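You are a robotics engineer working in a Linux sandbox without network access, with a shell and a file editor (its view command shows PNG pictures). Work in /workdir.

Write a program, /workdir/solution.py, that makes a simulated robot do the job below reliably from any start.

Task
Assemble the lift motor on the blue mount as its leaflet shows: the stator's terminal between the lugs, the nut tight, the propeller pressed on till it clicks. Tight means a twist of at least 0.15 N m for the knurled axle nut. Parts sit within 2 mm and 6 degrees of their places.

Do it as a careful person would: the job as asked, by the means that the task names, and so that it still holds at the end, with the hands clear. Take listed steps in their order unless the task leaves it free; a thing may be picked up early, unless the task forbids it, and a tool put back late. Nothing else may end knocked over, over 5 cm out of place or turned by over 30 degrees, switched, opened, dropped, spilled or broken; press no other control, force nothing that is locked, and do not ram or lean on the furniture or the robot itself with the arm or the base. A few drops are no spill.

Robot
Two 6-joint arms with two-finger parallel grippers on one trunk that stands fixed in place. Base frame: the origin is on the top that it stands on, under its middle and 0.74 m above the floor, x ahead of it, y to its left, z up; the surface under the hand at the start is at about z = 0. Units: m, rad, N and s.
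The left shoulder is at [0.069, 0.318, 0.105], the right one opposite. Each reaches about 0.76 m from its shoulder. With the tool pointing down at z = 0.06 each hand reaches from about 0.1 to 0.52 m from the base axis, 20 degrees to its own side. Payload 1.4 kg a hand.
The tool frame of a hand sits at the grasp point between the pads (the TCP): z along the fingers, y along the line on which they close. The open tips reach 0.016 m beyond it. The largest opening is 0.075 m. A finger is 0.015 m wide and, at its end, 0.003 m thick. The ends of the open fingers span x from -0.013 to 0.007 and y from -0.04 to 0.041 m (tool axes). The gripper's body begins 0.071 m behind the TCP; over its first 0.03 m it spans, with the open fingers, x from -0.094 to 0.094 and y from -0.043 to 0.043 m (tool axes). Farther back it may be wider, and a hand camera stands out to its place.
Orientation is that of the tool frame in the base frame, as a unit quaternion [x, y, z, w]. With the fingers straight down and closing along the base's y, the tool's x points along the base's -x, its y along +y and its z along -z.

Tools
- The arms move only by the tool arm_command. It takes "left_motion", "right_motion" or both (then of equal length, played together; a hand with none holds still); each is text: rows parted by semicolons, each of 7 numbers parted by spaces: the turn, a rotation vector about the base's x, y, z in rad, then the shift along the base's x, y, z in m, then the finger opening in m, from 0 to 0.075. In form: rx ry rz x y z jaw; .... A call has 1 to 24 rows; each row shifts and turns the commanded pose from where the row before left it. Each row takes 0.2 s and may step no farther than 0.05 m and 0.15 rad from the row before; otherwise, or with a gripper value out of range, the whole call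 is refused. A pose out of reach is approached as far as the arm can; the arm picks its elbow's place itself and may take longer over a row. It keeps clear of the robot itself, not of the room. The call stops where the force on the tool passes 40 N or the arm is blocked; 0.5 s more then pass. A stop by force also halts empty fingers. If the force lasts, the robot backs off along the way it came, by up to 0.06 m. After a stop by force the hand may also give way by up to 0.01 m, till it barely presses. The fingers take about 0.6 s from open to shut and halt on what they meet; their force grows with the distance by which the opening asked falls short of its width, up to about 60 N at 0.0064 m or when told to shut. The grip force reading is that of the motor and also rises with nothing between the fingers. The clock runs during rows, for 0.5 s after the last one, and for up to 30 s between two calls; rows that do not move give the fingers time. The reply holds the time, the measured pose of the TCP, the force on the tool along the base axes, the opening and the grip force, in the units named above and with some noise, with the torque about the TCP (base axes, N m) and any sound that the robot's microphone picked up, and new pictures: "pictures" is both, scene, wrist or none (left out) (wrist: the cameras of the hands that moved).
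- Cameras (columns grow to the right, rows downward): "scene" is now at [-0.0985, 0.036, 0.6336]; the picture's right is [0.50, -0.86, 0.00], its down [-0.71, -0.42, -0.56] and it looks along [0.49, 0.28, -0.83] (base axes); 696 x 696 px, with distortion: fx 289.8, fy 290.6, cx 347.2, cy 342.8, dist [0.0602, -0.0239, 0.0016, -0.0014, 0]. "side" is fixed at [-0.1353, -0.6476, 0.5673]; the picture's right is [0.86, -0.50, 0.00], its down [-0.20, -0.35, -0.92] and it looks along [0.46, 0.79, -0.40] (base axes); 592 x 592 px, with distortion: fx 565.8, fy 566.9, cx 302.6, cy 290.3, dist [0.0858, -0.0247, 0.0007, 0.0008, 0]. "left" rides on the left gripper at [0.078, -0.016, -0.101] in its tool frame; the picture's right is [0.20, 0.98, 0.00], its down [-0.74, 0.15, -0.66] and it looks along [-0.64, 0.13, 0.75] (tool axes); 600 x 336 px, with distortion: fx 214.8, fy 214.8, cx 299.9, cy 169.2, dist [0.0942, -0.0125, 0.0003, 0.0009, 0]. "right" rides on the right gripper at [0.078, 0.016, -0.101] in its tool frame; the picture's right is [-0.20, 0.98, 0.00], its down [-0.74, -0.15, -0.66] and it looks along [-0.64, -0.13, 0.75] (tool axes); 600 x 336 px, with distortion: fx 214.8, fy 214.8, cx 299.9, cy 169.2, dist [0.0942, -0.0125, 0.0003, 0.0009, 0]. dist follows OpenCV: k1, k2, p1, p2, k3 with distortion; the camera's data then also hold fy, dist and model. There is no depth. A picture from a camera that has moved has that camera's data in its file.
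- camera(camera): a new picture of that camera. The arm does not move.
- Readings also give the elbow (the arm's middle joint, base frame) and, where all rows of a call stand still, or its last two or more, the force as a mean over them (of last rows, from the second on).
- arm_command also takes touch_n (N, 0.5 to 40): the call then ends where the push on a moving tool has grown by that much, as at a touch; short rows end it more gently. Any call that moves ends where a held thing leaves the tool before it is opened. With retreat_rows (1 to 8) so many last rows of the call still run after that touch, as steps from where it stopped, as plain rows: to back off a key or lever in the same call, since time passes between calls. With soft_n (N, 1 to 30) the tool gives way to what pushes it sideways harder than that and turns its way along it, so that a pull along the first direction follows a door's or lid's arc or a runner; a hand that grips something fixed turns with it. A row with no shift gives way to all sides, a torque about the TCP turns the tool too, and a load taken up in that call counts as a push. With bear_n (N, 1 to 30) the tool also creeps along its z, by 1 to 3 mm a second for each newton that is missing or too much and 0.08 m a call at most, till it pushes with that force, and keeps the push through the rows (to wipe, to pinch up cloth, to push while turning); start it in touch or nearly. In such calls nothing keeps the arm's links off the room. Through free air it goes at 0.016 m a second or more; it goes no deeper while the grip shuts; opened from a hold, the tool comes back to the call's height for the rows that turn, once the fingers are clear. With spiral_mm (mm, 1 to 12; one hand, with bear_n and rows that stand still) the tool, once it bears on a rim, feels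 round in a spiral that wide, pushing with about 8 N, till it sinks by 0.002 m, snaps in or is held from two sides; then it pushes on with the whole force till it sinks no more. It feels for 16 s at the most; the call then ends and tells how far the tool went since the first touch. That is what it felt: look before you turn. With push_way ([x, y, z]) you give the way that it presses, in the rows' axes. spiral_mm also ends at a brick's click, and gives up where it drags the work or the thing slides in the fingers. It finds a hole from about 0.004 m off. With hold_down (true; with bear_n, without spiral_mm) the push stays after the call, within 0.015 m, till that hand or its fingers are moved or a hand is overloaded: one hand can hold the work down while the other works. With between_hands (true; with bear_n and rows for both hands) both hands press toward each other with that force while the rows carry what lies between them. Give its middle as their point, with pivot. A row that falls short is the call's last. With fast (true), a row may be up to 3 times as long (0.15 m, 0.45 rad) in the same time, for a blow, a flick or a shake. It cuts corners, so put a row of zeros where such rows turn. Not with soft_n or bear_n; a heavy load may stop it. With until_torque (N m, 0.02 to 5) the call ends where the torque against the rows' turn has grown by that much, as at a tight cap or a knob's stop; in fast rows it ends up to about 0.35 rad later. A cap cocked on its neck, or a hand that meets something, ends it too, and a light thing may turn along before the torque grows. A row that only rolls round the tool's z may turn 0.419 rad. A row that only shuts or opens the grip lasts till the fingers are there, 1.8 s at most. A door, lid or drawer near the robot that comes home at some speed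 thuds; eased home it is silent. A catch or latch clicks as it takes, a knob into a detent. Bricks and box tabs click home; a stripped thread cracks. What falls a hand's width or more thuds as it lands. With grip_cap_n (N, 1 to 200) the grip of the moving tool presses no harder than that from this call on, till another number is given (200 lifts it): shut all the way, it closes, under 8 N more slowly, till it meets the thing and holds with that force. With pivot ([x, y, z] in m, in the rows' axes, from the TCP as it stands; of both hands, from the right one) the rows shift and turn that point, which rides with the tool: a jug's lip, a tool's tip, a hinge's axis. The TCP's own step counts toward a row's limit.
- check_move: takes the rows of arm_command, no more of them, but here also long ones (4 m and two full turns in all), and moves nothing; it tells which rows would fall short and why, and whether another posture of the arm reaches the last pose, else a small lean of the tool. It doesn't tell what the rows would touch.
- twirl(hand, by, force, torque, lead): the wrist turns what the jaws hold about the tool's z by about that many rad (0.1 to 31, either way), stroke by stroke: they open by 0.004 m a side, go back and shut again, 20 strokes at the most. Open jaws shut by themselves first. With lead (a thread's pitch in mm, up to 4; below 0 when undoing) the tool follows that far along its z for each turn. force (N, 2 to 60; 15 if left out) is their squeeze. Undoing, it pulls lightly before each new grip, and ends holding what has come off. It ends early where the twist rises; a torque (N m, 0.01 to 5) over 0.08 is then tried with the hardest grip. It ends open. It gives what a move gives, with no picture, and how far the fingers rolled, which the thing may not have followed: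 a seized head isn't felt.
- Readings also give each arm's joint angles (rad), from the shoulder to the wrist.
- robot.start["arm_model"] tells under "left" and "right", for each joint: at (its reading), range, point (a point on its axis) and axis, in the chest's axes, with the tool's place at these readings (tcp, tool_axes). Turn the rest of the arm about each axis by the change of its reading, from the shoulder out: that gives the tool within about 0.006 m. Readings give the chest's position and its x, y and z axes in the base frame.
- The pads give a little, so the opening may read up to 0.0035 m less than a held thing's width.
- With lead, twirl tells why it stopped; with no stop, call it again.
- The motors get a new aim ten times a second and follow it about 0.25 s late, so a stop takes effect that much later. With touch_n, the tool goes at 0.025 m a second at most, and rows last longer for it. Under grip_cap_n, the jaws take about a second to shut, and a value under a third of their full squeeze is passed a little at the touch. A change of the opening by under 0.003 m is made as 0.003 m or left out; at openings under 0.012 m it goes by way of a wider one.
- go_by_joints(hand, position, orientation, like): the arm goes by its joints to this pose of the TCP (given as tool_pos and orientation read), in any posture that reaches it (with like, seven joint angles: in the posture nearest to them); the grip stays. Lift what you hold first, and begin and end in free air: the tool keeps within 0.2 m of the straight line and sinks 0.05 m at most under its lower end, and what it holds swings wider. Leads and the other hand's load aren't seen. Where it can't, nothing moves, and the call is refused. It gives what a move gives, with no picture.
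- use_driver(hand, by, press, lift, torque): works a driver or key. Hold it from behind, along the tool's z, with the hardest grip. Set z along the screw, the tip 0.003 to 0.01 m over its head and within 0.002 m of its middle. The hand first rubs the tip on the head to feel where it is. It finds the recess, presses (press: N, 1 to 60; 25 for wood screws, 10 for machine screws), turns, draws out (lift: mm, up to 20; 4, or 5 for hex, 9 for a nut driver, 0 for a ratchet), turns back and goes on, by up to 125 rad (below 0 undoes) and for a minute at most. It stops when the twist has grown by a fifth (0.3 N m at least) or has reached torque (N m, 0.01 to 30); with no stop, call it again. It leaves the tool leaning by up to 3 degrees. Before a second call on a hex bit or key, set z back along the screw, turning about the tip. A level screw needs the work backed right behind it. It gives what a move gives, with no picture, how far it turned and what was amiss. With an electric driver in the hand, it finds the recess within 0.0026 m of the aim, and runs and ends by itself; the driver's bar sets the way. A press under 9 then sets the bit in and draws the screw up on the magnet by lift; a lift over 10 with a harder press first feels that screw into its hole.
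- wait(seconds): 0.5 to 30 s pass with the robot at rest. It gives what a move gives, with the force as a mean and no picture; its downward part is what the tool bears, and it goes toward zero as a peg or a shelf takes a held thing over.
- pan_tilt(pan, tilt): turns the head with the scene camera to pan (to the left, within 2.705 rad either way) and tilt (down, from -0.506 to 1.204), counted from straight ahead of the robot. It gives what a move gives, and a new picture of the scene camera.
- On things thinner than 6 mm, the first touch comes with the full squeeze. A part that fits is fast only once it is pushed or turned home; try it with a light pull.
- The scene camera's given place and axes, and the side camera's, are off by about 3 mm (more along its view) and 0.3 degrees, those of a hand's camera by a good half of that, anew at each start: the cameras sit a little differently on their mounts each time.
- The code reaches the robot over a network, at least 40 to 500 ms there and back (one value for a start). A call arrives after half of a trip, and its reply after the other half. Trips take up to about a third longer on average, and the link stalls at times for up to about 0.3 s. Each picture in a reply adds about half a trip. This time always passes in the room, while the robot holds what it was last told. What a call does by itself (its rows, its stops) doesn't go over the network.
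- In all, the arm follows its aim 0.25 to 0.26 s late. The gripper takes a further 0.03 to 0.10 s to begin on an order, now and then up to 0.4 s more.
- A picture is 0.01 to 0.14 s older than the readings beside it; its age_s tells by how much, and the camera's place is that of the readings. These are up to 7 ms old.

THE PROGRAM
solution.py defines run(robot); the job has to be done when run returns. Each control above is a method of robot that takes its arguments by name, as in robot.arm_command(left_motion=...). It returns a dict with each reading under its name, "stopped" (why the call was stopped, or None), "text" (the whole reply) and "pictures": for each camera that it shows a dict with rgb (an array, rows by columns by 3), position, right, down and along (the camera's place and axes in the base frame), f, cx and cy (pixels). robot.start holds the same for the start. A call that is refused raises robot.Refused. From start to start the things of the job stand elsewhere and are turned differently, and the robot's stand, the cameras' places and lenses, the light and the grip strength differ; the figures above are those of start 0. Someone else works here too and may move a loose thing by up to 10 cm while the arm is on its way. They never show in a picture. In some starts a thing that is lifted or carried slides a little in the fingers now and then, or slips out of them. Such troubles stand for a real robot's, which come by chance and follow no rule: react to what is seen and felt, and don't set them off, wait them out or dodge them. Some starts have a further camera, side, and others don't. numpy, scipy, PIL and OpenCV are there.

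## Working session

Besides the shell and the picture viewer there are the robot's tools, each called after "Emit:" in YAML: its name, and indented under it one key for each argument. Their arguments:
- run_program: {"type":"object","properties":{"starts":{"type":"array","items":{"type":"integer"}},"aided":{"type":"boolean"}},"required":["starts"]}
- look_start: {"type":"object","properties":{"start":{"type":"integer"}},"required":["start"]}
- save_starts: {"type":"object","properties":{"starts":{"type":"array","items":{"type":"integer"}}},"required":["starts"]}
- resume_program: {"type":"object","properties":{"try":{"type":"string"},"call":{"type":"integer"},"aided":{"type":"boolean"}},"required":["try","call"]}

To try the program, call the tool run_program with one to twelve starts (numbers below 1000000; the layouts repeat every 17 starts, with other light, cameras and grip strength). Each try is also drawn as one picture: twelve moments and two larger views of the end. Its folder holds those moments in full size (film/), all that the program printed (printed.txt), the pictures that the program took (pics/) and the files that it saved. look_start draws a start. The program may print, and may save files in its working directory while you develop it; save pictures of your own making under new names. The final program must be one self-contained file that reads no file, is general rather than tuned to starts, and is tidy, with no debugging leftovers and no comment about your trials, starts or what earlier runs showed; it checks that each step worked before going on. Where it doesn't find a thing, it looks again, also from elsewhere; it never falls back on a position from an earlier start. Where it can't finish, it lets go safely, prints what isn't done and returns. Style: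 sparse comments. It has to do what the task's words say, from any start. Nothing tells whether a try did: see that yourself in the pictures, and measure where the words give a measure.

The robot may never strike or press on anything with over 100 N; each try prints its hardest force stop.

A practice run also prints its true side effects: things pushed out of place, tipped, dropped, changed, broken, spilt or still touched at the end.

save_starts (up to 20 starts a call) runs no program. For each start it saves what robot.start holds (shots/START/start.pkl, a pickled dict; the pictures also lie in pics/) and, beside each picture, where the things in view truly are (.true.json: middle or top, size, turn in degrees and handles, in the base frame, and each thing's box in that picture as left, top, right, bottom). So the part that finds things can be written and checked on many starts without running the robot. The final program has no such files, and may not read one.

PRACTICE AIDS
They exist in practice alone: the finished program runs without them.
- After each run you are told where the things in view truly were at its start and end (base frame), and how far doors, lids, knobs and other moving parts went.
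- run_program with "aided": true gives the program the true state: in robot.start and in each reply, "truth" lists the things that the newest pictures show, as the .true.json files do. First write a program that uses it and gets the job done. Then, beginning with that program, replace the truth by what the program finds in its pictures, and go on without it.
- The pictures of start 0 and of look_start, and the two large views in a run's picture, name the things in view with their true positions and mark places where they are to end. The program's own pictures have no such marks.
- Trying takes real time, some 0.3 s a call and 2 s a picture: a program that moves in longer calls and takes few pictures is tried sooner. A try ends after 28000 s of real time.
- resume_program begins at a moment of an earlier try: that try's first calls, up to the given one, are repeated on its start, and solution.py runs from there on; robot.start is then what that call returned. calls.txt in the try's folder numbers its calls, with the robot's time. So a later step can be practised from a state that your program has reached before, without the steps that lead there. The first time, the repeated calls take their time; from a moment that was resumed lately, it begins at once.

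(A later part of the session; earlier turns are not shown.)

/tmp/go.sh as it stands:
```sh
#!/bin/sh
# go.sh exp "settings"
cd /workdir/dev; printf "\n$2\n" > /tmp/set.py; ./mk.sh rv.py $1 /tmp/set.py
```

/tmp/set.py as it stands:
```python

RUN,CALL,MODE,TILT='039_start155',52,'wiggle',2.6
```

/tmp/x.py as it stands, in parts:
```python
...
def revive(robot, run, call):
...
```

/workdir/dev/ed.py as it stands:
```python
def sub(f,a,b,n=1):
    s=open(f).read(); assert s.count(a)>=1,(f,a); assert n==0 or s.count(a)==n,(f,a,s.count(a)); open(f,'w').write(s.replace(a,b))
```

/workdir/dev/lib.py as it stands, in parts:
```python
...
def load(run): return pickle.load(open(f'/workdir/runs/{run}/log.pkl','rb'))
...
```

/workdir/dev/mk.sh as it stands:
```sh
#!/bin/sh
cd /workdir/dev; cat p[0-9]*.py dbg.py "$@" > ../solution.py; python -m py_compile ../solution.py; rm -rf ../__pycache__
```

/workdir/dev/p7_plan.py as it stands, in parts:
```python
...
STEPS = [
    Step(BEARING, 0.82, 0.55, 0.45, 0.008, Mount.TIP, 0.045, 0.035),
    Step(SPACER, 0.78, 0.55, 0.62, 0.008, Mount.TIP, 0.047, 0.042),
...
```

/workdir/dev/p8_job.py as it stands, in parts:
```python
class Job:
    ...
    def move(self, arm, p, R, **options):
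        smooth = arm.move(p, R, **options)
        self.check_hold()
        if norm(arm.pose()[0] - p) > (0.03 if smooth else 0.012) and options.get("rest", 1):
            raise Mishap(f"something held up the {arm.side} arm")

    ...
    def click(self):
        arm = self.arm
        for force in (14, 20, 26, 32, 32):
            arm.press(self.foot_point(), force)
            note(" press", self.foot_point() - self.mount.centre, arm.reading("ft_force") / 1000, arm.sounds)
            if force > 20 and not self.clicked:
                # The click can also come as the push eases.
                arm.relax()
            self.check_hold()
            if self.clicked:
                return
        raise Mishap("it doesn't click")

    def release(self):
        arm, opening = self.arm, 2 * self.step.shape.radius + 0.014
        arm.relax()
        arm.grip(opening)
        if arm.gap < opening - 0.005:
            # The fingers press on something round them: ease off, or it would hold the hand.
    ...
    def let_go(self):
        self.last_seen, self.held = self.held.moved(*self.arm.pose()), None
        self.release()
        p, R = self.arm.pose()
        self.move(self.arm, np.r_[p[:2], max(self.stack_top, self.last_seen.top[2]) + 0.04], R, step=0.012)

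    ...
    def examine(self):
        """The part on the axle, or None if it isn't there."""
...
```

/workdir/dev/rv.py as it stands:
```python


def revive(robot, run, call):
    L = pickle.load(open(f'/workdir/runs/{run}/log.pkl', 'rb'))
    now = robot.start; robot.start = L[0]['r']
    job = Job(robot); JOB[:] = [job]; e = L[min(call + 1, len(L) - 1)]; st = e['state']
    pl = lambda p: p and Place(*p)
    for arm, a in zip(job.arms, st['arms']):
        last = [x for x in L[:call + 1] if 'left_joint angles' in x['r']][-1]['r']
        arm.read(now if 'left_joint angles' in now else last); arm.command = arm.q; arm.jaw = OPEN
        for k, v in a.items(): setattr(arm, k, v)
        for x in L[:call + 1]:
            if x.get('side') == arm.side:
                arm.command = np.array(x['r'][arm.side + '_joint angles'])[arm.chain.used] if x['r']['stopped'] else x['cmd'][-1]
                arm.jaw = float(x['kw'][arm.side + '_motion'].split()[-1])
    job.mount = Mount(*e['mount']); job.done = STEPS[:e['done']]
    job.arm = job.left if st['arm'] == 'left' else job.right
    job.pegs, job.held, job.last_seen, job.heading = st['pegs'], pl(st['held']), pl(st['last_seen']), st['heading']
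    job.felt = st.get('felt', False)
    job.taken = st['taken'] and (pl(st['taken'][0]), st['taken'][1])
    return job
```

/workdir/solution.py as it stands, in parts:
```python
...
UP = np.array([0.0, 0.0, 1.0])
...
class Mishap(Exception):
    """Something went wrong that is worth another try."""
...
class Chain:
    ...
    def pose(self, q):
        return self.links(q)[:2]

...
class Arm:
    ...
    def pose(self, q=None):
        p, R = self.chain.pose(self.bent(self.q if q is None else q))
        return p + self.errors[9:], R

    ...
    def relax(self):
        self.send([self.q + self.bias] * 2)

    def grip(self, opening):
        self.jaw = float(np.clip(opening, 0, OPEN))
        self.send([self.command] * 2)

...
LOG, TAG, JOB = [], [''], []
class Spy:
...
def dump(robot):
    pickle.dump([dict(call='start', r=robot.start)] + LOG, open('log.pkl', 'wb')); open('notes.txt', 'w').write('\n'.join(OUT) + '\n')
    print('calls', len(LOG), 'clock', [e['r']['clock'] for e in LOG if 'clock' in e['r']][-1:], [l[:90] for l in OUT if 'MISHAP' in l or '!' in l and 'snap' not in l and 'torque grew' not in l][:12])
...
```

```bash
cd /workdir/dev; python - <<'E'
from ed import sub
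sub('p8_job.py','''        arm.relax()
        arm.grip(opening)
        if arm.gap < opening - 0.005:
            # The fingers press on something round them: ease off, or it would hold the hand.
            arm.grip(arm.gap - 0.003)
''','''        arm.relax()
        for _ in range(3):
            arm.grip(opening)
            if arm.gap > opening - 0.005:
                return
            # The fingers press on something round them: ease off, or it would hold the hand, and open higher up.
            arm.grip(arm.gap - 0.003)
            p, R = arm.pose()
            arm.move(p + UP * 0.006, R, free=False)
        raise Mishap("the fingers don't open")
''')
sub('p7_plan.py','Mount.TIP, 0.045, 0.035','Mount.TIP, 0.047, 0.035')
E
cat > e20.py <<'E'
def run(robot):
    robot = Spy(robot); job = revive(robot, RUN, CALL); arm = job.arm
    job.let_go()
    print([(e['tag'][:30], e['r']['right_finger_gap'], e['r']['right_tool_pos'][2]) for e in LOG])
    found = job.examine()
    print(found and found.top)
    dump(robot)
E
/tmp/go.sh e20.py "RUN,CALL='045_start168',69"; python - <<'E'
import pickle
L=pickle.load(open('/workdir/runs/045_start168/log.pkl','rb'))
print(L[70]['state']['held'], L[71]['state']['held'])
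E
/tmp/go.sh e20.py "RUN,CALL='045_start168',70"; sed -i 's/^    job.let_go()/    job.held = job.held or Place(np.array([0.0012,-0.0003,0.0053]), -UP); job.let_go()/' ../solution.py; tail -12 ../solution.py
```

```text
(array([ 0.00117726, -0.00032016,  0.00533522]), array([-0.24770776,  0.00756484, -0.96880526]), None) None
    job.felt = st.get('felt', False)
    job.taken = st['taken'] and (pl(st['taken'][0]), st['taken'][1])
    return job
def run(robot):
    robot = Spy(robot); job = revive(robot, RUN, CALL); arm = job.arm
    job.held = job.held or Place(np.array([0.0012,-0.0003,0.0053]), -UP); job.let_go()
    print([(e['tag'][:30], e['r']['right_finger_gap'], e['r']['right_tool_pos'][2]) for e in LOG])
    found = job.examine()
    print(found and found.top)
    dump(robot)

RUN,CALL='045_start168',70
```

Emit:
resume_program:
  try: "045_start168"
  call: 70
  aided: true

```text
start 168: the program ran to its end; ended at 118 s after 10 calls; force stops 0; side effects: none; picture: runs/046_start168/film.png
truly, at the start (base frame, m): ball bearing middle [0.291, -0.095, 0.022], turned 95.0 degrees; ball bearing middle [0.351, -0.09, 0.022], turned 95.0 degrees; brass bearing spacer middle [0.296, -0.15, 0.023], turned 95.0 degrees; copper-wound stator middle [0.375, -0.165, 0.019], turned -85.0 degrees; rotor bell middle [0.115, -0.103, 0.014], turned -39.0 degrees; knurled axle nut middle [0.479, -0.149, 0.018], turned 161.0 degrees; spinner propeller middle [0.315, 0.205, 0.02], turned -110.0 degrees; red motor arm middle [0.374, -0.37, 0.039], turned 90.0 degrees; white motor arm middle [0.43, -0.37, 0.039], turned 90.0 degrees; white motor arm middle [0.318, -0.37, 0.039], turned 90.0 degrees; arm board middle [0.397, -0.37, 0.009], turned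 -90.0 degrees; top plate middle [0.512, -0.37, 0.023], turned 0.0 degrees; red motor arm middle [0.262, -0.37, 0.039], turned 90.0 degrees; motor parts board middle [0.385, -0.132, 0.012], turned -85.0 degrees; lift motor leaflet middle [0.637, 0.019, 0.133], turned -89.0 degrees; quadcopter hub plate middle [0.375, -0.67, 0.024], turned -90.0 degrees
truly, at the end (base frame, m): ball bearing middle [0.291, -0.095, 0.022], turned 95.0 degrees; ball bearing middle [0.367, 0.05, 0.039], turned 108.0 degrees; brass bearing spacer middle [0.296, -0.15, 0.023], turned 95.0 degrees; copper-wound stator middle [0.375, -0.165, 0.019], turned -85.0 degrees; rotor bell middle [0.115, -0.103, 0.014], turned -39.0 degrees; knurled axle nut middle [0.479, -0.149, 0.018], turned 161.0 degrees; spinner propeller middle [0.315, 0.205, 0.02], turned -110.0 degrees; motor parts board middle [0.385, -0.132, 0.012], turned -85.0 degrees; lift motor leaflet middle [0.637, 0.019, 0.133], turned -89.0 degrees; red motor arm middle [0.374, -0.37, 0.039], turned 90.0 degrees; white motor arm middle [0.318, -0.37, 0.039], turned 90.0 degrees; white motor arm middle [0.43, -0.37, 0.039], turned 90.0 degrees; red signal plug middle [-0.088, 0.311, 0.007], turned 0.0 degrees; red motor arm middle [0.262, -0.37, 0.039], turned 90.0 degrees; arm board middle [0.397, -0.37, 0.009], turned -90.0 degrees
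[('bearing:relax<release<let_go<<', 0.0209, 0.0535), ('bearing:grip<release<let_go<<m', 0.0235, 0.0534), ('bearing:grip<release<let_go<<m', 0.0215, 0.0534), ('bearing:release<let_go<<module', 0.0215, 0.0541), ('bearing:grip<release<let_go<<m', 0.0235, 0.0541), ('bearing:grip<release<let_go<<m', 0.0215, 0.0552), ('bearing:release<let_go<<module', 0.0215, 0.0552), ('bearing:grip<release<let_go<<m', 0.0354, 0.058), ('bearing:let_go<<module><_run_c', 0.0354, 0.1076)]
[0.3581 0.0519 0.042 ]
calls 10 clock [117.9] []
```

```bash
cd /workdir/dev; python - <<'E'
from ed import sub
sub('p8_job.py','arm.move(p + UP * 0.006, R, free=False)\n        raise','arm.move(p + UP * 0.01, R, rest=2, free=False)\n        raise')
E
/tmp/go.sh e20.py "RUN,CALL='045_start168',70"; sed -i 's/^    job.let_go()/    job.held = job.held or Place(np.array([0.0012,-0.0003,0.0053]), -UP); job.let_go()/' ../solution.py
```

```text
(no output)
```

Emit:
resume_program:
  try: "045_start168"
  call: 70
  aided: true

```text
start 168: the program ran to its end; ended at 110 s after 7 calls; force stops 0; side effects: none; picture: runs/047_start168/film.png
truly, at the start (base frame, m): ball bearing middle [0.291, -0.095, 0.022], turned 95.0 degrees; ball bearing middle [0.351, -0.09, 0.022], turned 95.0 degrees; brass bearing spacer middle [0.296, -0.15, 0.023], turned 95.0 degrees; copper-wound stator middle [0.375, -0.165, 0.019], turned -85.0 degrees; rotor bell middle [0.115, -0.103, 0.014], turned -39.0 degrees; knurled axle nut middle [0.479, -0.149, 0.018], turned 161.0 degrees; spinner propeller middle [0.315, 0.205, 0.02], turned -110.0 degrees; red motor arm middle [0.374, -0.37, 0.039], turned 90.0 degrees; white motor arm middle [0.43, -0.37, 0.039], turned 90.0 degrees; white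 motor arm middle [0.318, -0.37, 0.039], turned 90.0 degrees; arm board middle [0.397, -0.37, 0.009], turned -90.0 degrees; top plate middle [0.512, -0.37, 0.023], turned 0.0 degrees; red motor arm middle [0.262, -0.37, 0.039], turned 90.0 degrees; motor parts board middle [0.385, -0.132, 0.012], turned -85.0 degrees; lift motor leaflet middle [0.637, 0.019, 0.133], turned -89.0 degrees; quadcopter hub plate middle [0.375, -0.67, 0.024], turned -90.0 degrees
truly, at the end (base frame, m): ball bearing middle [0.291, -0.095, 0.022], turned 95.0 degrees; ball bearing middle [0.367, 0.05, 0.039], turned 109.0 degrees; brass bearing spacer middle [0.296, -0.15, 0.023], turned 95.0 degrees; copper-wound stator middle [0.375, -0.165, 0.019], turned -85.0 degrees; rotor bell middle [0.115, -0.103, 0.014], turned -39.0 degrees; knurled axle nut middle [0.479, -0.149, 0.018], turned 161.0 degrees; spinner propeller middle [0.315, 0.205, 0.02], turned -110.0 degrees; motor parts board middle [0.385, -0.132, 0.012], turned -85.0 degrees; lift motor leaflet middle [0.637, 0.019, 0.133], turned -89.0 degrees; red motor arm middle [0.374, -0.37, 0.039], turned 90.0 degrees; white motor arm middle [0.318, -0.37, 0.039], turned 90.0 degrees; white motor arm middle [0.43, -0.37, 0.039], turned 90.0 degrees; red signal plug middle [-0.088, 0.311, 0.007], turned 0.0 degrees; red motor arm middle [0.262, -0.37, 0.039], turned 90.0 degrees; arm board middle [0.397, -0.37, 0.009], turned -90.0 degrees
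[('bearing:relax<release<let_go<<', 0.0209, 0.0535), ('bearing:grip<release<let_go<<m', 0.0235, 0.0534), ('bearing:grip<release<let_go<<m', 0.0215, 0.0534), ('bearing:release<let_go<<module', 0.0215, 0.0559), ('bearing:grip<release<let_go<<m', 0.0354, 0.057), ('bearing:let_go<<module><_run_c', 0.0354, 0.1091)]
[0.358 0.052 0.042]
calls 7 clock [109.4] []
```

```bash
cd /workdir/dev; ./mk.sh
```

```text
(no output)
```

Emit:
run_program:
  starts: [169,170,171,172,173,174,175,176,177,178,179,180]

```text
start 169: the program ran to its end; ended at 654 s after 408 calls; force stops 0; side effects: none; picture: runs/048_start169/film.png
truly, at the start (base frame, m): ball bearing middle [0.165, 0.244, 0.022], turned 85.0 degrees; ball bearing middle [0.225, 0.239, 0.022], turned 85.0 degrees; brass bearing spacer middle [0.161, 0.189, 0.023], turned 85.0 degrees; copper-wound stator middle [0.236, 0.161, 0.019], turned -95.0 degrees; rotor bell middle [0.338, 0.398, 0.018], turned -59.0 degrees; knurled axle nut middle [0.332, 0.14, 0.018], turned 85.0 degrees; spinner propeller middle [0.22, 0.511, 0.02], turned -98.0 degrees; quadcopter leaflet middle [0.546, -0.32, 0.133], turned -90.0 degrees; lift motor leaflet middle [0.539, 0.375, 0.133], turned -90.0 degrees; quadcopter hub plate middle [0.275, -0.32, 0.024], turned -90.0 degrees; motor parts board middle [0.251, 0.192, 0.012], turned -95.0 degrees; clip-in battery middle [0.422, -0.562, 0.021], turned -90.0 degrees; flight controller middle [0.362, -0.565, 0.016], turned -90.0 degrees; top plate middle [0.412, -0.02, 0.023], turned 0.0 degrees; white motor arm middle [0.33, -0.02, 0.039], turned 90.0 degrees; arm board middle [0.297, -0.02, 0.009], turned -90.0 degrees
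truly, at the end (base frame, m): ball bearing middle [0.267, 0.4, 0.055], turned 69.0 degrees; ball bearing middle [0.267, 0.4, 0.038], turned 166.0 degrees; brass bearing spacer middle [0.267, 0.4, 0.047], turned -156.0 degrees; copper-wound stator middle [0.259, 0.4, 0.041], turned -91.0 degrees; rotor bell middle [0.266, 0.4, 0.051], turned -30.0 degrees; knurled axle nut middle [0.267, 0.4, 0.069], turned -174.0 degrees; spinner propeller middle [0.266, 0.4, 0.079], turned -90.0 degrees; quadcopter hub plate middle [0.275, -0.32, 0.024], turned -90.0 degrees; flight controller middle [0.362, -0.565, 0.016], turned -90.0 degrees; clip-in battery middle [0.422, -0.562, 0.021], turned -90.0 degrees; quadcopter leaflet middle [0.546, -0.32, 0.133], turned -90.0 degrees; orange push-on propeller middle [0.307, -0.625, 0.022], turned 0.0 degrees; green push-on propeller middle [0.257, -0.625, 0.022], turned 0.0 degrees; gold thumb nut middle [0.362, -0.627, 0.019], turned 90.0 degrees; propeller board middle [0.297, -0.625, 0.014], turned -90.0 degrees; green push-on propeller middle [0.207, -0.625, 0.022], turned 0.0 degrees
The lift motor is assembled.
calls 407 clock [651.6] ['   ! 61 arm_command ["left hand out of reach, approached as far as the arm can: row 3 (row']

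start 170: the program ran to its end; ended at 640 s after 410 calls; force stops 0; side effects: none; picture: runs/048_start170/film.png
truly, at the start (base frame, m): ball bearing middle [0.211, 0.18, 0.022], turned 98.0 degrees; ball bearing middle [0.27, 0.188, 0.022], turned 98.0 degrees; brass bearing spacer middle [0.218, 0.126, 0.023], turned 98.0 degrees; copper-wound stator middle [0.3, 0.125, 0.019], turned 79.0 degrees; rotor bell middle [0.188, 0.401, 0.014], turned 139.0 degrees; knurled axle nut middle [0.396, 0.115, 0.018], turned 98.0 degrees; spinner propeller middle [0.303, 0.545, 0.02], turned -76.0 degrees; quadcopter hub plate middle [0.325, -0.37, 0.024], turned -90.0 degrees; quadcopter leaflet middle [0.596, -0.37, 0.133], turned -90.0 degrees; white motor arm middle [0.38, -0.07, 0.039], turned 90.0 degrees; arm board middle [0.347, -0.07, 0.009], turned -90.0 degrees; top plate middle [0.462, -0.07, 0.023], turned 0.0 degrees; red motor arm middle [0.324, -0.07, 0.039], turned 90.0 degrees; white motor arm middle [0.268, -0.07, 0.039], turned 90.0 degrees; red motor arm middle [0.212, -0.07, 0.039], turned 90.0 degrees; flight controller middle [0.412, -0.615, 0.016], turned -90.0 degrees
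truly, at the end (base frame, m): ball bearing middle [0.317, 0.35, 0.038], turned 149.0 degrees; ball bearing middle [0.317, 0.35, 0.055], turned 136.0 degrees; brass bearing spacer middle [0.317, 0.35, 0.047], turned 170.0 degrees; copper-wound stator middle [0.309, 0.35, 0.041], turned -90.0 degrees; rotor bell middle [0.316, 0.35, 0.051], turned 65.0 degrees; knurled axle nut middle [0.317, 0.35, 0.069], turned 179.0 degrees; spinner propeller middle [0.316, 0.35, 0.079], turned -90.0 degrees; quadcopter hub plate middle [0.325, -0.37, 0.024], turned -90.0 degrees; flight controller middle [0.412, -0.615, 0.016], turned -90.0 degrees; quadcopter leaflet middle [0.596, -0.37, 0.133], turned -90.0 degrees; clip-in battery middle [0.472, -0.612, 0.021], turned -90.0 degrees; green push-on propeller middle [0.307, -0.675, 0.022], turned 0.0 degrees; orange push-on propeller middle [0.357, -0.675, 0.022], turned 0.0 degrees; green push-on propeller middle [0.257, -0.675, 0.022], turned 0.0 degrees; propeller board middle [0.347, -0.675, 0.014], turned -90.0 degrees; gold thumb nut middle [0.412, -0.677, 0.019], turned 90.0 degrees
The lift motor is assembled.
calls 409 clock [636.9] []

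start 171: the program ran to its end; ended at 663 s after 416 calls; force stops 0; side effects: none; picture: runs/048_start171/film.png
truly, at the start (base frame, m): ball bearing middle [0.235, -0.082, 0.022], turned 69.0 degrees; ball bearing middle [0.292, -0.103, 0.022], turned 69.0 degrees; brass bearing spacer middle [0.216, -0.134, 0.023], turned 69.0 degrees; copper-wound stator middle [0.28, -0.181, 0.019], turned -111.0 degrees; rotor bell middle [0.434, -0.067, 0.014], turned -126.0 degrees; knurled axle nut middle [0.363, -0.202, 0.018], turned -50.0 degrees; spinner propeller middle [0.348, 0.217, 0.02], turned 49.0 degrees; red motor arm middle [0.374, -0.37, 0.039], turned 90.0 degrees; white motor arm middle [0.43, -0.37, 0.039], turned 90.0 degrees; white motor arm middle [0.318, -0.37, 0.039], turned 90.0 degrees; arm board middle [0.397, -0.37, 0.009], turned -90.0 degrees; top plate middle [0.512, -0.37, 0.023], turned 0.0 degrees; red motor arm middle [0.262, -0.37, 0.039], turned 90.0 degrees; motor parts board middle [0.304, -0.156, 0.012], turned -111.0 degrees; lift motor leaflet middle [0.612, 0.005, 0.133], turned -92.0 degrees; quadcopter hub plate middle [0.375, -0.67, 0.024], turned -90.0 degrees
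truly, at the end (base frame, m): ball bearing middle [0.367, 0.05, 0.055], turned 64.0 degrees; ball bearing middle [0.367, 0.05, 0.038], turned 79.0 degrees; brass bearing spacer middle [0.367, 0.05, 0.047], turned 70.0 degrees; copper-wound stator middle [0.359, 0.05, 0.041], turned -90.0 degrees; rotor bell middle [0.367, 0.05, 0.051], turned -98.0 degrees; knurled axle nut middle [0.367, 0.05, 0.069], turned -19.0 degrees; spinner propeller middle [0.367, 0.05, 0.079], turned 87.0 degrees; white motor arm middle [0.318, -0.37, 0.039], turned 90.0 degrees; red motor arm middle [0.262, -0.37, 0.039], turned 90.0 degrees; red motor arm middle [0.374, -0.37, 0.039], turned 90.0 degrees; arm board middle [0.397, -0.37, 0.009], turned -90.0 degrees; white motor arm middle [0.43, -0.37, 0.039], turned 90.0 degrees; top plate middle [0.512, -0.37, 0.023], turned 0.0 degrees; motor parts board middle [0.304, -0.156, 0.012], turned -111.0 degrees; quadcopter hub plate middle [0.375, -0.67, 0.024], turned -90.0 degrees; red signal plug middle [-0.088, 0.311, 0.007], turned 0.0 degrees
The lift motor is assembled.
calls 414 clock [656.8] ["168 MISHAP it isn't where it was"]

start 172: the program ran to its end; ended at 732 s after 401 calls; force stops 0; side effects: none; picture: runs/048_start172/film.png
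truly, at the start (base frame, m): ball bearing middle [0.206, 0.204, 0.022], turned 62.0 degrees; ball bearing middle [0.259, 0.176, 0.022], turned 62.0 degrees; brass bearing spacer middle [0.181, 0.156, 0.023], turned 62.0 degrees; copper-wound stator middle [0.248, 0.108, 0.019], turned 60.0 degrees; rotor bell middle [0.113, 0.04, 0.014], turned -107.0 degrees; knurled axle nut middle [0.352, 0.089, 0.018], turned -149.0 degrees; spinner propeller middle [0.318, 0.389, 0.02], turned 54.0 degrees; lift motor leaflet middle [0.579, 0.343, 0.133], turned -88.0 degrees; quadcopter hub plate middle [0.325, -0.42, 0.024], turned -90.0 degrees; white motor arm middle [0.38, -0.12, 0.039], turned 90.0 degrees; arm board middle [0.347, -0.12, 0.009], turned -90.0 degrees; top plate middle [0.462, -0.12, 0.023], turned 0.0 degrees; red motor arm middle [0.324, -0.12, 0.039], turned 90.0 degrees; quadcopter leaflet middle [0.596, -0.42, 0.133], turned -90.0 degrees; white motor arm middle [0.268, -0.12, 0.039], turned 90.0 degrees; motor parts board middle [0.265, 0.123, 0.012], turned -118.0 degrees
truly, at the end (base frame, m): ball bearing middle [0.317, 0.3, 0.055], turned 145.0 degrees; ball bearing middle [0.317, 0.3, 0.038], turned 91.0 degrees; brass bearing spacer middle [0.317, 0.3, 0.047], turned 114.0 degrees; copper-wound stator middle [0.309, 0.3, 0.041], turned -90.0 degrees; rotor bell middle [0.316, 0.3, 0.051], turned -29.0 degrees; knurled axle nut middle [0.317, 0.3, 0.069], turned -111.0 degrees; spinner propeller middle [0.316, 0.3, 0.079], turned 89.0 degrees; quadcopter hub plate middle [0.325, -0.42, 0.024], turned -90.0 degrees; quadcopter leaflet middle [0.596, -0.42, 0.133], turned -90.0 degrees; arm board middle [0.347, -0.12, 0.009], turned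 -90.0 degrees; red motor arm middle [0.324, -0.12, 0.039], turned 90.0 degrees; white motor arm middle [0.268, -0.12, 0.039], turned 90.0 degrees; white motor arm middle [0.38, -0.12, 0.039], turned 90.0 degrees; red motor arm middle [0.212, -0.12, 0.039], turned 90.0 degrees; clip-in battery middle [0.472, -0.662, 0.021], turned -90.0 degrees; top plate middle [0.462, -0.12, 0.023], turned 0.0 degrees
The lift motor is assembled.
calls 400 clock [728.0] []

start 173: the program ran to its end; ended at 661 s after 427 calls; force stops 0; side effects: none; picture: runs/048_start173/film.png
truly, at the start (base frame, m): ball bearing middle [0.307, -0.085, 0.022], turned 93.0 degrees; ball bearing middle [0.367, -0.083, 0.022], turned 93.0 degrees; brass bearing spacer middle [0.31, -0.14, 0.023], turned 93.0 degrees; copper-wound stator middle [0.388, -0.159, 0.019], turned -87.0 degrees; rotor bell middle [0.194, -0.111, 0.014], turned -178.0 degrees; knurled axle nut middle [0.486, -0.167, 0.018], turned 93.0 degrees; spinner propeller middle [0.241, 0.139, 0.02], turned -66.0 degrees; red motor arm middle [0.374, -0.37, 0.039], turned 90.0 degrees; white motor arm middle [0.43, -0.37, 0.039], turned 90.0 degrees; white motor arm middle [0.318, -0.37, 0.039], turned 90.0 degrees; arm board middle [0.397, -0.37, 0.009], turned -90.0 degrees; top plate middle [0.512, -0.37, 0.023], turned 0.0 degrees; red motor arm middle [0.262, -0.37, 0.039], turned 90.0 degrees; motor parts board middle [0.399, -0.126, 0.012], turned -87.0 degrees; lift motor leaflet middle [0.64, 0.013, 0.133], turned -91.0 degrees; quadcopter hub plate middle [0.375, -0.67, 0.024], turned -90.0 degrees
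truly, at the end (base frame, m): ball bearing middle [0.367, 0.05, 0.055], turned 96.0 degrees; ball bearing middle [0.367, 0.05, 0.038], turned 108.0 degrees; brass bearing spacer middle [0.367, 0.05, 0.047], turned 113.0 degrees; copper-wound stator middle [0.359, 0.05, 0.041], turned -89.0 degrees; rotor bell middle [0.366, 0.05, 0.051], turned 177.0 degrees; knurled axle nut middle [0.367, 0.05, 0.069], turned 135.0 degrees; spinner propeller middle [0.366, 0.05, 0.079], turned -93.0 degrees; white motor arm middle [0.318, -0.37, 0.039], turned 90.0 degrees; red motor arm middle [0.262, -0.37, 0.039], turned 90.0 degrees; red motor arm middle [0.374, -0.37, 0.039], turned 90.0 degrees; arm board middle [0.397, -0.37, 0.009], turned -90.0 degrees; white motor arm middle [0.43, -0.37, 0.039], turned 90.0 degrees; top plate middle [0.512, -0.37, 0.023], turned 0.0 degrees; quadcopter hub plate middle [0.375, -0.67, 0.024], turned -90.0 degrees; motor parts board middle [0.399, -0.126, 0.012], turned -87.0 degrees; red signal plug middle [-0.088, 0.311, 0.007], turned 0.0 degrees
The lift motor is assembled.
calls 425 clock [655.3] []

start 174: the program ran to its end; ended at 810 s after 437 calls; force stops 0; side effects: none; picture: runs/048_start174/film.png
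truly, at the start (base frame, m): ball bearing middle [0.259, -0.103, 0.022], turned 95.0 degrees; ball bearing middle [0.318, -0.097, 0.022], turned 95.0 degrees; brass bearing spacer middle [0.264, -0.158, 0.023], turned 95.0 degrees; copper-wound stator middle [0.359, -0.187, 0.019], turned 96.0 degrees; rotor bell middle [0.493, -0.141, 0.019], turned -3.0 degrees; knurled axle nut middle [0.42, -0.163, 0.018], turned 6.0 degrees; spinner propeller middle [0.427, 0.141, 0.02], turned -151.0 degrees; red motor arm middle [0.374, -0.37, 0.039], turned 90.0 degrees; white motor arm middle [0.43, -0.37, 0.039], turned 90.0 degrees; white motor arm middle [0.318, -0.37, 0.039], turned 90.0 degrees; arm board middle [0.397, -0.37, 0.009], turned -90.0 degrees; top plate middle [0.512, -0.37, 0.023], turned 0.0 degrees; red motor arm middle [0.262, -0.37, 0.039], turned 90.0 degrees; motor parts board middle [0.352, -0.139, 0.012], turned -85.0 degrees; lift motor leaflet middle [0.64, 0.038, 0.133], turned -90.0 degrees; quadcopter hub plate middle [0.375, -0.67, 0.024], turned -90.0 degrees
truly, at the end (base frame, m): ball bearing middle [0.367, 0.05, 0.055], turned 100.0 degrees; ball bearing middle [0.367, 0.05, 0.038], turned 105.0 degrees; brass bearing spacer middle [0.367, 0.05, 0.047], turned 119.0 degrees; copper-wound stator middle [0.359, 0.05, 0.041], turned -90.0 degrees; rotor bell middle [0.367, 0.051, 0.051], turned 45.0 degrees; knurled axle nut middle [0.367, 0.05, 0.069], turned 25.0 degrees; spinner propeller middle [0.367, 0.051, 0.079], turned -92.0 degrees; white motor arm middle [0.318, -0.37, 0.039], turned 90.0 degrees; red motor arm middle [0.374, -0.37, 0.039], turned 90.0 degrees; red motor arm middle [0.262, -0.37, 0.039], turned 90.0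 degrees; arm board middle [0.397, -0.37, 0.009], turned -90.0 degrees; white motor arm middle [0.43, -0.37, 0.039], turned 90.0 degrees; top plate middle [0.512, -0.37, 0.023], turned 0.0 degrees; motor parts board middle [0.353, -0.14, 0.012], turned -85.0 degrees; quadcopter hub plate middle [0.375, -0.67, 0.024], turned -90.0 degrees; red signal plug middle [-0.088, 0.311, 0.007], turned 0.0 degrees
The lift motor is assembled.
calls 436 clock [805.0] []

start 175: the program ran to its end; ended at 634 s after 396 calls; force stops 0; side effects: none; picture: runs/048_start175/film.png
truly, at the start (base frame, m): ball bearing middle [0.13, 0.178, 0.022], turned 75.0 degrees; ball bearing middle [0.188, 0.163, 0.022], turned 75.0 degrees; brass bearing spacer middle [0.116, 0.125, 0.023], turned 75.0 degrees; copper-wound stator middle [0.174, 0.083, 0.019], turned 160.0 degrees; rotor bell middle [0.322, 0.175, 0.019], turned 40.0 degrees; knurled axle nut middle [0.301, 0.056, 0.018], turned -24.0 degrees; spinner propeller middle [0.269, 0.403, 0.02], turned -119.0 degrees; lift motor leaflet middle [0.527, 0.217, 0.133], turned -91.0 degrees; quadcopter leaflet middle [0.546, -0.42, 0.133], turned -90.0 degrees; top plate middle [0.412, -0.12, 0.023], turned 0.0 degrees; quadcopter hub plate middle [0.275, -0.42, 0.024], turned -90.0 degrees; white motor arm middle [0.33, -0.12, 0.039], turned 90.0 degrees; arm board middle [0.297, -0.12, 0.009], turned -90.0 degrees; red motor arm middle [0.274, -0.12, 0.039], turned 90.0 degrees; white motor arm middle [0.218, -0.12, 0.039], turned 90.0 degrees; motor parts board middle [0.205, 0.111, 0.012], turned -105.0 degrees
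truly, at the end (base frame, m): ball bearing middle [0.267, 0.3, 0.038], turned 76.0 degrees; ball bearing middle [0.267, 0.3, 0.055], turned 122.0 degrees; brass bearing spacer middle [0.267, 0.3, 0.047], turned -177.0 degrees; copper-wound stator middle [0.259, 0.3, 0.041], turned -91.0 degrees; rotor bell middle [0.266, 0.3, 0.051], turned 41.0 degrees; knurled axle nut middle [0.267, 0.3, 0.069], turned 29.0 degrees; spinner propeller middle [0.266, 0.3, 0.079], turned -90.0 degrees; quadcopter hub plate middle [0.275, -0.42, 0.024], turned -90.0 degrees; quadcopter leaflet middle [0.546, -0.42, 0.133], turned -90.0 degrees; arm board middle [0.297, -0.12, 0.009], turned -90.0 degrees; white motor arm middle [0.33, -0.12, 0.039], turned 90.0 degrees; flight controller middle [0.362, -0.665, 0.016], turned -90.0 degrees; red motor arm middle [0.274, -0.12, 0.039], turned 90.0 degrees; clip-in battery middle [0.422, -0.662, 0.021], turned -90.0 degrees; white motor arm middle [0.218, -0.12, 0.039], turned 90.0 degrees; top plate middle [0.412, -0.12, 0.023], turned 0.0 degrees
The lift motor is assembled.
calls 395 clock [631.5] ["147 MISHAP it isn't where it was"]

start 176: the program ran to its end; ended at 625 s after 391 calls; force stops 0; side effects: none; picture: runs/048_start176/film.png
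truly, at the start (base frame, m): ball bearing middle [0.307, -0.091, 0.022], turned 84.0 degrees; ball bearing middle [0.367, -0.098, 0.022], turned 84.0 degrees; brass bearing spacer middle [0.302, -0.146, 0.023], turned 84.0 degrees; copper-wound stator middle [0.376, -0.176, 0.019], turned -96.0 degrees; rotor bell middle [0.263, -0.204, 0.02], turned 118.0 degrees; knurled axle nut middle [0.472, -0.199, 0.018], turned 84.0 degrees; spinner propeller middle [0.337, 0.224, 0.02], turned -55.0 degrees; red motor arm middle [0.374, -0.37, 0.039], turned 90.0 degrees; white motor arm middle [0.43, -0.37, 0.039], turned 90.0 degrees; white motor arm middle [0.318, -0.37, 0.039], turned 90.0 degrees; arm board middle [0.397, -0.37, 0.009], turned -90.0 degrees; top plate middle [0.512, -0.37, 0.023], turned 0.0 degrees; red motor arm middle [0.262, -0.37, 0.039], turned 90.0 degrees; motor parts board middle [0.392, -0.146, 0.012], turned -96.0 degrees; lift motor leaflet middle [0.643, 0.025, 0.133], turned -89.0 degrees; quadcopter hub plate middle [0.375, -0.67, 0.024], turned -90.0 degrees
truly, at the end (base frame, m): ball bearing middle [0.367, 0.05, 0.055], turned 88.0 degrees; ball bearing middle [0.367, 0.05, 0.038], turned 94.0 degrees; brass bearing spacer middle [0.367, 0.05, 0.047], turned 98.0 degrees; copper-wound stator middle [0.359, 0.05, 0.041], turned -90.0 degrees; rotor bell middle [0.367, 0.051, 0.051], turned 119.0 degrees; knurled axle nut middle [0.367, 0.05, 0.069], turned 135.0 degrees; spinner propeller middle [0.367, 0.051, 0.079], turned -92.0 degrees; white motor arm middle [0.318, -0.37, 0.039], turned 90.0 degrees; red motor arm middle [0.262, -0.37, 0.039], turned 90.0 degrees; red motor arm middle [0.374, -0.37, 0.039], turned 90.0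 degrees; arm board middle [0.397, -0.37, 0.009], turned -90.0 degrees; white motor arm middle [0.43, -0.37, 0.039], turned 90.0 degrees; top plate middle [0.512, -0.37, 0.023], turned 0.0 degrees; motor parts board middle [0.392, -0.146, 0.012], turned -96.0 degrees; quadcopter hub plate middle [0.375, -0.67, 0.024], turned -90.0 degrees; red signal plug middle [-0.088, 0.311, 0.007], turned 0.0 degrees
The lift motor is assembled.
calls 390 clock [620.6] []

start 177: the program ran to its end; ended at 652 s after 416 calls; force stops 0; side effects: none; picture: runs/048_start177/film.png
truly, at the start (base frame, m): ball bearing middle [0.192, 0.167, 0.022], turned 85.0 degrees; ball bearing middle [0.252, 0.162, 0.022], turned 85.0 degrees; brass bearing spacer middle [0.188, 0.112, 0.023], turned 85.0 degrees; copper-wound stator middle [0.263, 0.084, 0.019], turned -95.0 degrees; rotor bell middle [0.324, 0.237, 0.018], turned 147.0 degrees; knurled axle nut middle [0.375, 0.052, 0.018], turned 105.0 degrees; spinner propeller middle [0.225, 0.443, 0.02], turned -6.0 degrees; lift motor leaflet middle [0.565, 0.244, 0.133], turned -98.0 degrees; quadcopter hub plate middle [0.325, -0.42, 0.024], turned -90.0 degrees; white motor arm middle [0.38, -0.12, 0.039], turned 90.0 degrees; arm board middle [0.347, -0.12, 0.009], turned -90.0 degrees; top plate middle [0.462, -0.12, 0.023], turned 0.0 degrees; red motor arm middle [0.324, -0.12, 0.039], turned 90.0 degrees; quadcopter leaflet middle [0.596, -0.42, 0.133], turned -90.0 degrees; white motor arm middle [0.268, -0.12, 0.039], turned 90.0 degrees; motor parts board middle [0.278, 0.115, 0.012], turned -95.0 degrees
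truly, at the end (base frame, m): ball bearing middle [0.317, 0.3, 0.055], turned 132.0 degrees; ball bearing middle [0.317, 0.3, 0.038], turned 120.0 degrees; brass bearing spacer middle [0.317, 0.3, 0.047], turned 147.0 degrees; copper-wound stator middle [0.308, 0.3, 0.041], turned -91.0 degrees; rotor bell middle [0.316, 0.3, 0.051], turned -120.0 degrees; knurled axle nut middle [0.317, 0.3, 0.069], turned 180.0 degrees; spinner propeller middle [0.316, 0.3, 0.079], turned -93.0 degrees; quadcopter hub plate middle [0.325, -0.42, 0.024], turned -90.0 degrees; quadcopter leaflet middle [0.596, -0.42, 0.133], turned -90.0 degrees; arm board middle [0.347, -0.12, 0.009], turned -90.0 degrees; red motor arm middle [0.324, -0.12, 0.039], turned 90.0 degrees; white motor arm middle [0.268, -0.12, 0.039], turned 90.0 degrees; white motor arm middle [0.38, -0.12, 0.039], turned 90.0 degrees; flight controller middle [0.412, -0.665, 0.016], turned -90.0 degrees; red motor arm middle [0.212, -0.12, 0.039], turned 90.0 degrees; top plate middle [0.462, -0.12, 0.023], turned 0.0 degrees
The lift motor is assembled.
calls 415 clock [648.0] []

start 178: the program ran to its end; ended at 746 s after 500 calls; force stops 0; side effects: none; picture: runs/048_start178/film.png
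truly, at the start (base frame, m): ball bearing middle [0.301, -0.105, 0.022], turned 104.0 degrees; ball bearing middle [0.359, -0.091, 0.022], turned 104.0 degrees; brass bearing spacer middle [0.314, -0.159, 0.023], turned 104.0 degrees; copper-wound stator middle [0.394, -0.161, 0.019], turned -76.0 degrees; rotor bell middle [0.212, -0.003, 0.014], turned 10.0 degrees; knurled axle nut middle [0.492, -0.149, 0.018], turned 104.0 degrees; spinner propeller middle [0.319, 0.183, 0.02], turned 132.0 degrees; red motor arm middle [0.374, -0.37, 0.039], turned 90.0 degrees; white motor arm middle [0.43, -0.37, 0.039], turned 90.0 degrees; white motor arm middle [0.318, -0.37, 0.039], turned 90.0 degrees; arm board middle [0.397, -0.37, 0.009], turned -90.0 degrees; top plate middle [0.512, -0.37, 0.023], turned 0.0 degrees; red motor arm middle [0.262, -0.37, 0.039], turned 90.0 degrees; motor parts board middle [0.399, -0.127, 0.012], turned -76.0 degrees; lift motor leaflet middle [0.646, 0.05, 0.133], turned -90.0 degrees; quadcopter hub plate middle [0.375, -0.67, 0.024], turned -90.0 degrees
truly, at the end (base frame, m): ball bearing middle [0.367, 0.05, 0.038], turned 116.0 degrees; brass bearing spacer middle [0.367, 0.05, 0.047], turned -102.0 degrees; copper-wound stator middle [0.359, 0.05, 0.041], turned -90.0 degrees; rotor bell middle [0.366, 0.05, 0.051], turned -7.0 degrees; knurled axle nut middle [0.367, 0.05, 0.069], turned 161.0 degrees; spinner propeller middle [0.366, 0.05, 0.079], turned 88.0 degrees; white motor arm middle [0.318, -0.37, 0.039], turned 90.0 degrees; red motor arm middle [0.374, -0.37, 0.039], turned 90.0 degrees; red motor arm middle [0.262, -0.37, 0.039], turned 90.0 degrees; arm board middle [0.397, -0.37, 0.009], turned -90.0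 degrees; white motor arm middle [0.43, -0.37, 0.039], turned 90.0 degrees; top plate middle [0.512, -0.37, 0.023], turned 0.0 degrees; quadcopter hub plate middle [0.375, -0.67, 0.024], turned -90.0 degrees; motor parts board middle [0.399, -0.126, 0.012], turned -76.0 degrees; red signal plug middle [-0.088, 0.311, 0.007], turned 0.0 degrees; quadcopter leaflet middle [0.646, -0.67, 0.133], turned -90.0 degrees
The lift motor is assembled.
calls 498 clock [740.2] ["   ! 78 arm_command ['stopped in row 4 (right hand): the held thing left the tool; the com", '78 MISHAP it slipped out of the fingers']

start 179: the program ran to its end; ended at 847 s after 470 calls; force stops 0; side effects: none; picture: runs/048_start179/film.png
truly, at the start (base frame, m): ball bearing middle [0.123, 0.118, 0.022], turned 98.0 degrees; ball bearing middle [0.183, 0.126, 0.022], turned 98.0 degrees; brass bearing spacer middle [0.13, 0.064, 0.023], turned 98.0 degrees; copper-wound stator middle [0.21, 0.052, 0.019], turned -82.0 degrees; rotor bell middle [0.14, -0.012, 0.02], turned -81.0 degrees; knurled axle nut middle [0.308, 0.052, 0.018], turned 98.0 degrees; spinner propeller middle [0.282, 0.323, 0.021], turned -74.0 degrees; lift motor leaflet middle [0.544, 0.234, 0.133], turned -90.0 degrees; top plate middle [0.412, -0.17, 0.023], turned 0.0 degrees; white motor arm middle [0.33, -0.17, 0.039], turned 90.0 degrees; arm board middle [0.297, -0.17, 0.009], turned -90.0 degrees; red motor arm middle [0.274, -0.17, 0.039], turned 90.0 degrees; quadcopter leaflet middle [0.546, -0.47, 0.133], turned -90.0 degrees; white motor arm middle [0.218, -0.17, 0.039], turned 90.0 degrees; quadcopter hub plate middle [0.275, -0.47, 0.024], turned -90.0 degrees; red motor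 arm middle [0.162, -0.17, 0.039], turned 90.0 degrees
truly, at the end (base frame, m): ball bearing middle [0.267, 0.25, 0.038], turned 152.0 degrees; ball bearing middle [0.267, 0.25, 0.055], turned 137.0 degrees; brass bearing spacer middle [0.267, 0.25, 0.047], turned 156.0 degrees; copper-wound stator middle [0.259, 0.25, 0.041], turned -90.0 degrees; rotor bell middle [0.267, 0.25, 0.051], turned -20.0 degrees; knurled axle nut middle [0.267, 0.25, 0.069], turned 136.0 degrees; spinner propeller middle [0.267, 0.25, 0.079], turned -91.0 degrees; quadcopter hub plate middle [0.275, -0.47, 0.024], turned -90.0 degrees; quadcopter leaflet middle [0.546, -0.47, 0.133], turned -90.0 degrees; white motor arm middle [0.33, -0.17, 0.039], turned 90.0 degrees; arm board middle [0.297, -0.17, 0.009], turned -90.0 degrees; red motor arm middle [0.274, -0.17, 0.039], turned 90.0 degrees; white motor arm middle [0.218, -0.17, 0.039], turned 90.0 degrees; top plate middle [0.412, -0.17, 0.023], turned 0.0 degrees; red motor arm middle [0.162, -0.17, 0.039], turned 90.0 degrees; flight controller middle [0.362, -0.715, 0.016], turned -90.0 degrees
The lift motor is assembled.
calls 469 clock [842.3] ["444 MISHAP it doesn't go onto the axle"]

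start 180: the program ran to its end; ended at 723 s after 430 calls; force stops 0; side effects: none; picture: runs/048_start180/film.png
truly, at the start (base frame, m): ball bearing middle [0.314, -0.105, 0.022], turned 91.0 degrees; ball bearing middle [0.374, -0.105, 0.022], turned 91.0 degrees; brass bearing spacer middle [0.314, -0.16, 0.023], turned 91.0 degrees; copper-wound stator middle [0.392, -0.182, 0.019], turned -89.0 degrees; rotor bell middle [0.101, -0.023, 0.014], turned 128.0 degrees; knurled axle nut middle [0.483, -0.158, 0.018], turned 80.0 degrees; spinner propeller middle [0.367, 0.176, 0.02], turned -15.0 degrees; red motor arm middle [0.374, -0.37, 0.039], turned 90.0 degrees; white motor arm middle [0.43, -0.37, 0.039], turned 90.0 degrees; white motor arm middle [0.318, -0.37, 0.039], turned 90.0 degrees; arm board middle [0.397, -0.37, 0.009], turned -90.0 degrees; top plate middle [0.512, -0.37, 0.023], turned 0.0 degrees; red motor arm middle [0.262, -0.37, 0.039], turned 90.0 degrees; motor parts board middle [0.404, -0.15, 0.012], turned -89.0 degrees; lift motor leaflet middle [0.646, 0.05, 0.133], turned -90.0 degrees; quadcopter hub plate middle [0.375, -0.67, 0.024], turned -90.0 degrees
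truly, at the end (base frame, m): ball bearing middle [0.367, 0.05, 0.055], turned 99.0 degrees; ball bearing middle [0.367, 0.05, 0.038], turned 107.0 degrees; brass bearing spacer middle [0.367, 0.05, 0.047], turned 116.0 degrees; copper-wound stator middle [0.359, 0.05, 0.041], turned -90.0 degrees; rotor bell middle [0.366, 0.051, 0.051], turned 14.0 degrees; knurled axle nut middle [0.367, 0.05, 0.069], turned 114.0 degrees; spinner propeller middle [0.366, 0.051, 0.079], turned -93.0 degrees; white motor arm middle [0.318, -0.37, 0.039], turned 90.0 degrees; red motor arm middle [0.374, -0.37, 0.039], turned 90.0 degrees; red motor arm middle [0.262, -0.37, 0.039], turned 90.0 degrees; arm board middle [0.397, -0.37, 0.009], turned -90.0 degrees; white motor arm middle [0.43, -0.37, 0.039], turned 90.0 degrees; top plate middle [0.512, -0.37, 0.023], turned 0.0 degrees; quadcopter hub plate middle [0.375, -0.67, 0.024], turned -90.0 degrees; motor parts board middle [0.404, -0.15, 0.012], turned -89.0 degrees; quadcopter leaflet middle [0.646, -0.67, 0.133], turned -90.0 degrees
The lift motor is assembled.
calls 429 clock [718.3] []
```

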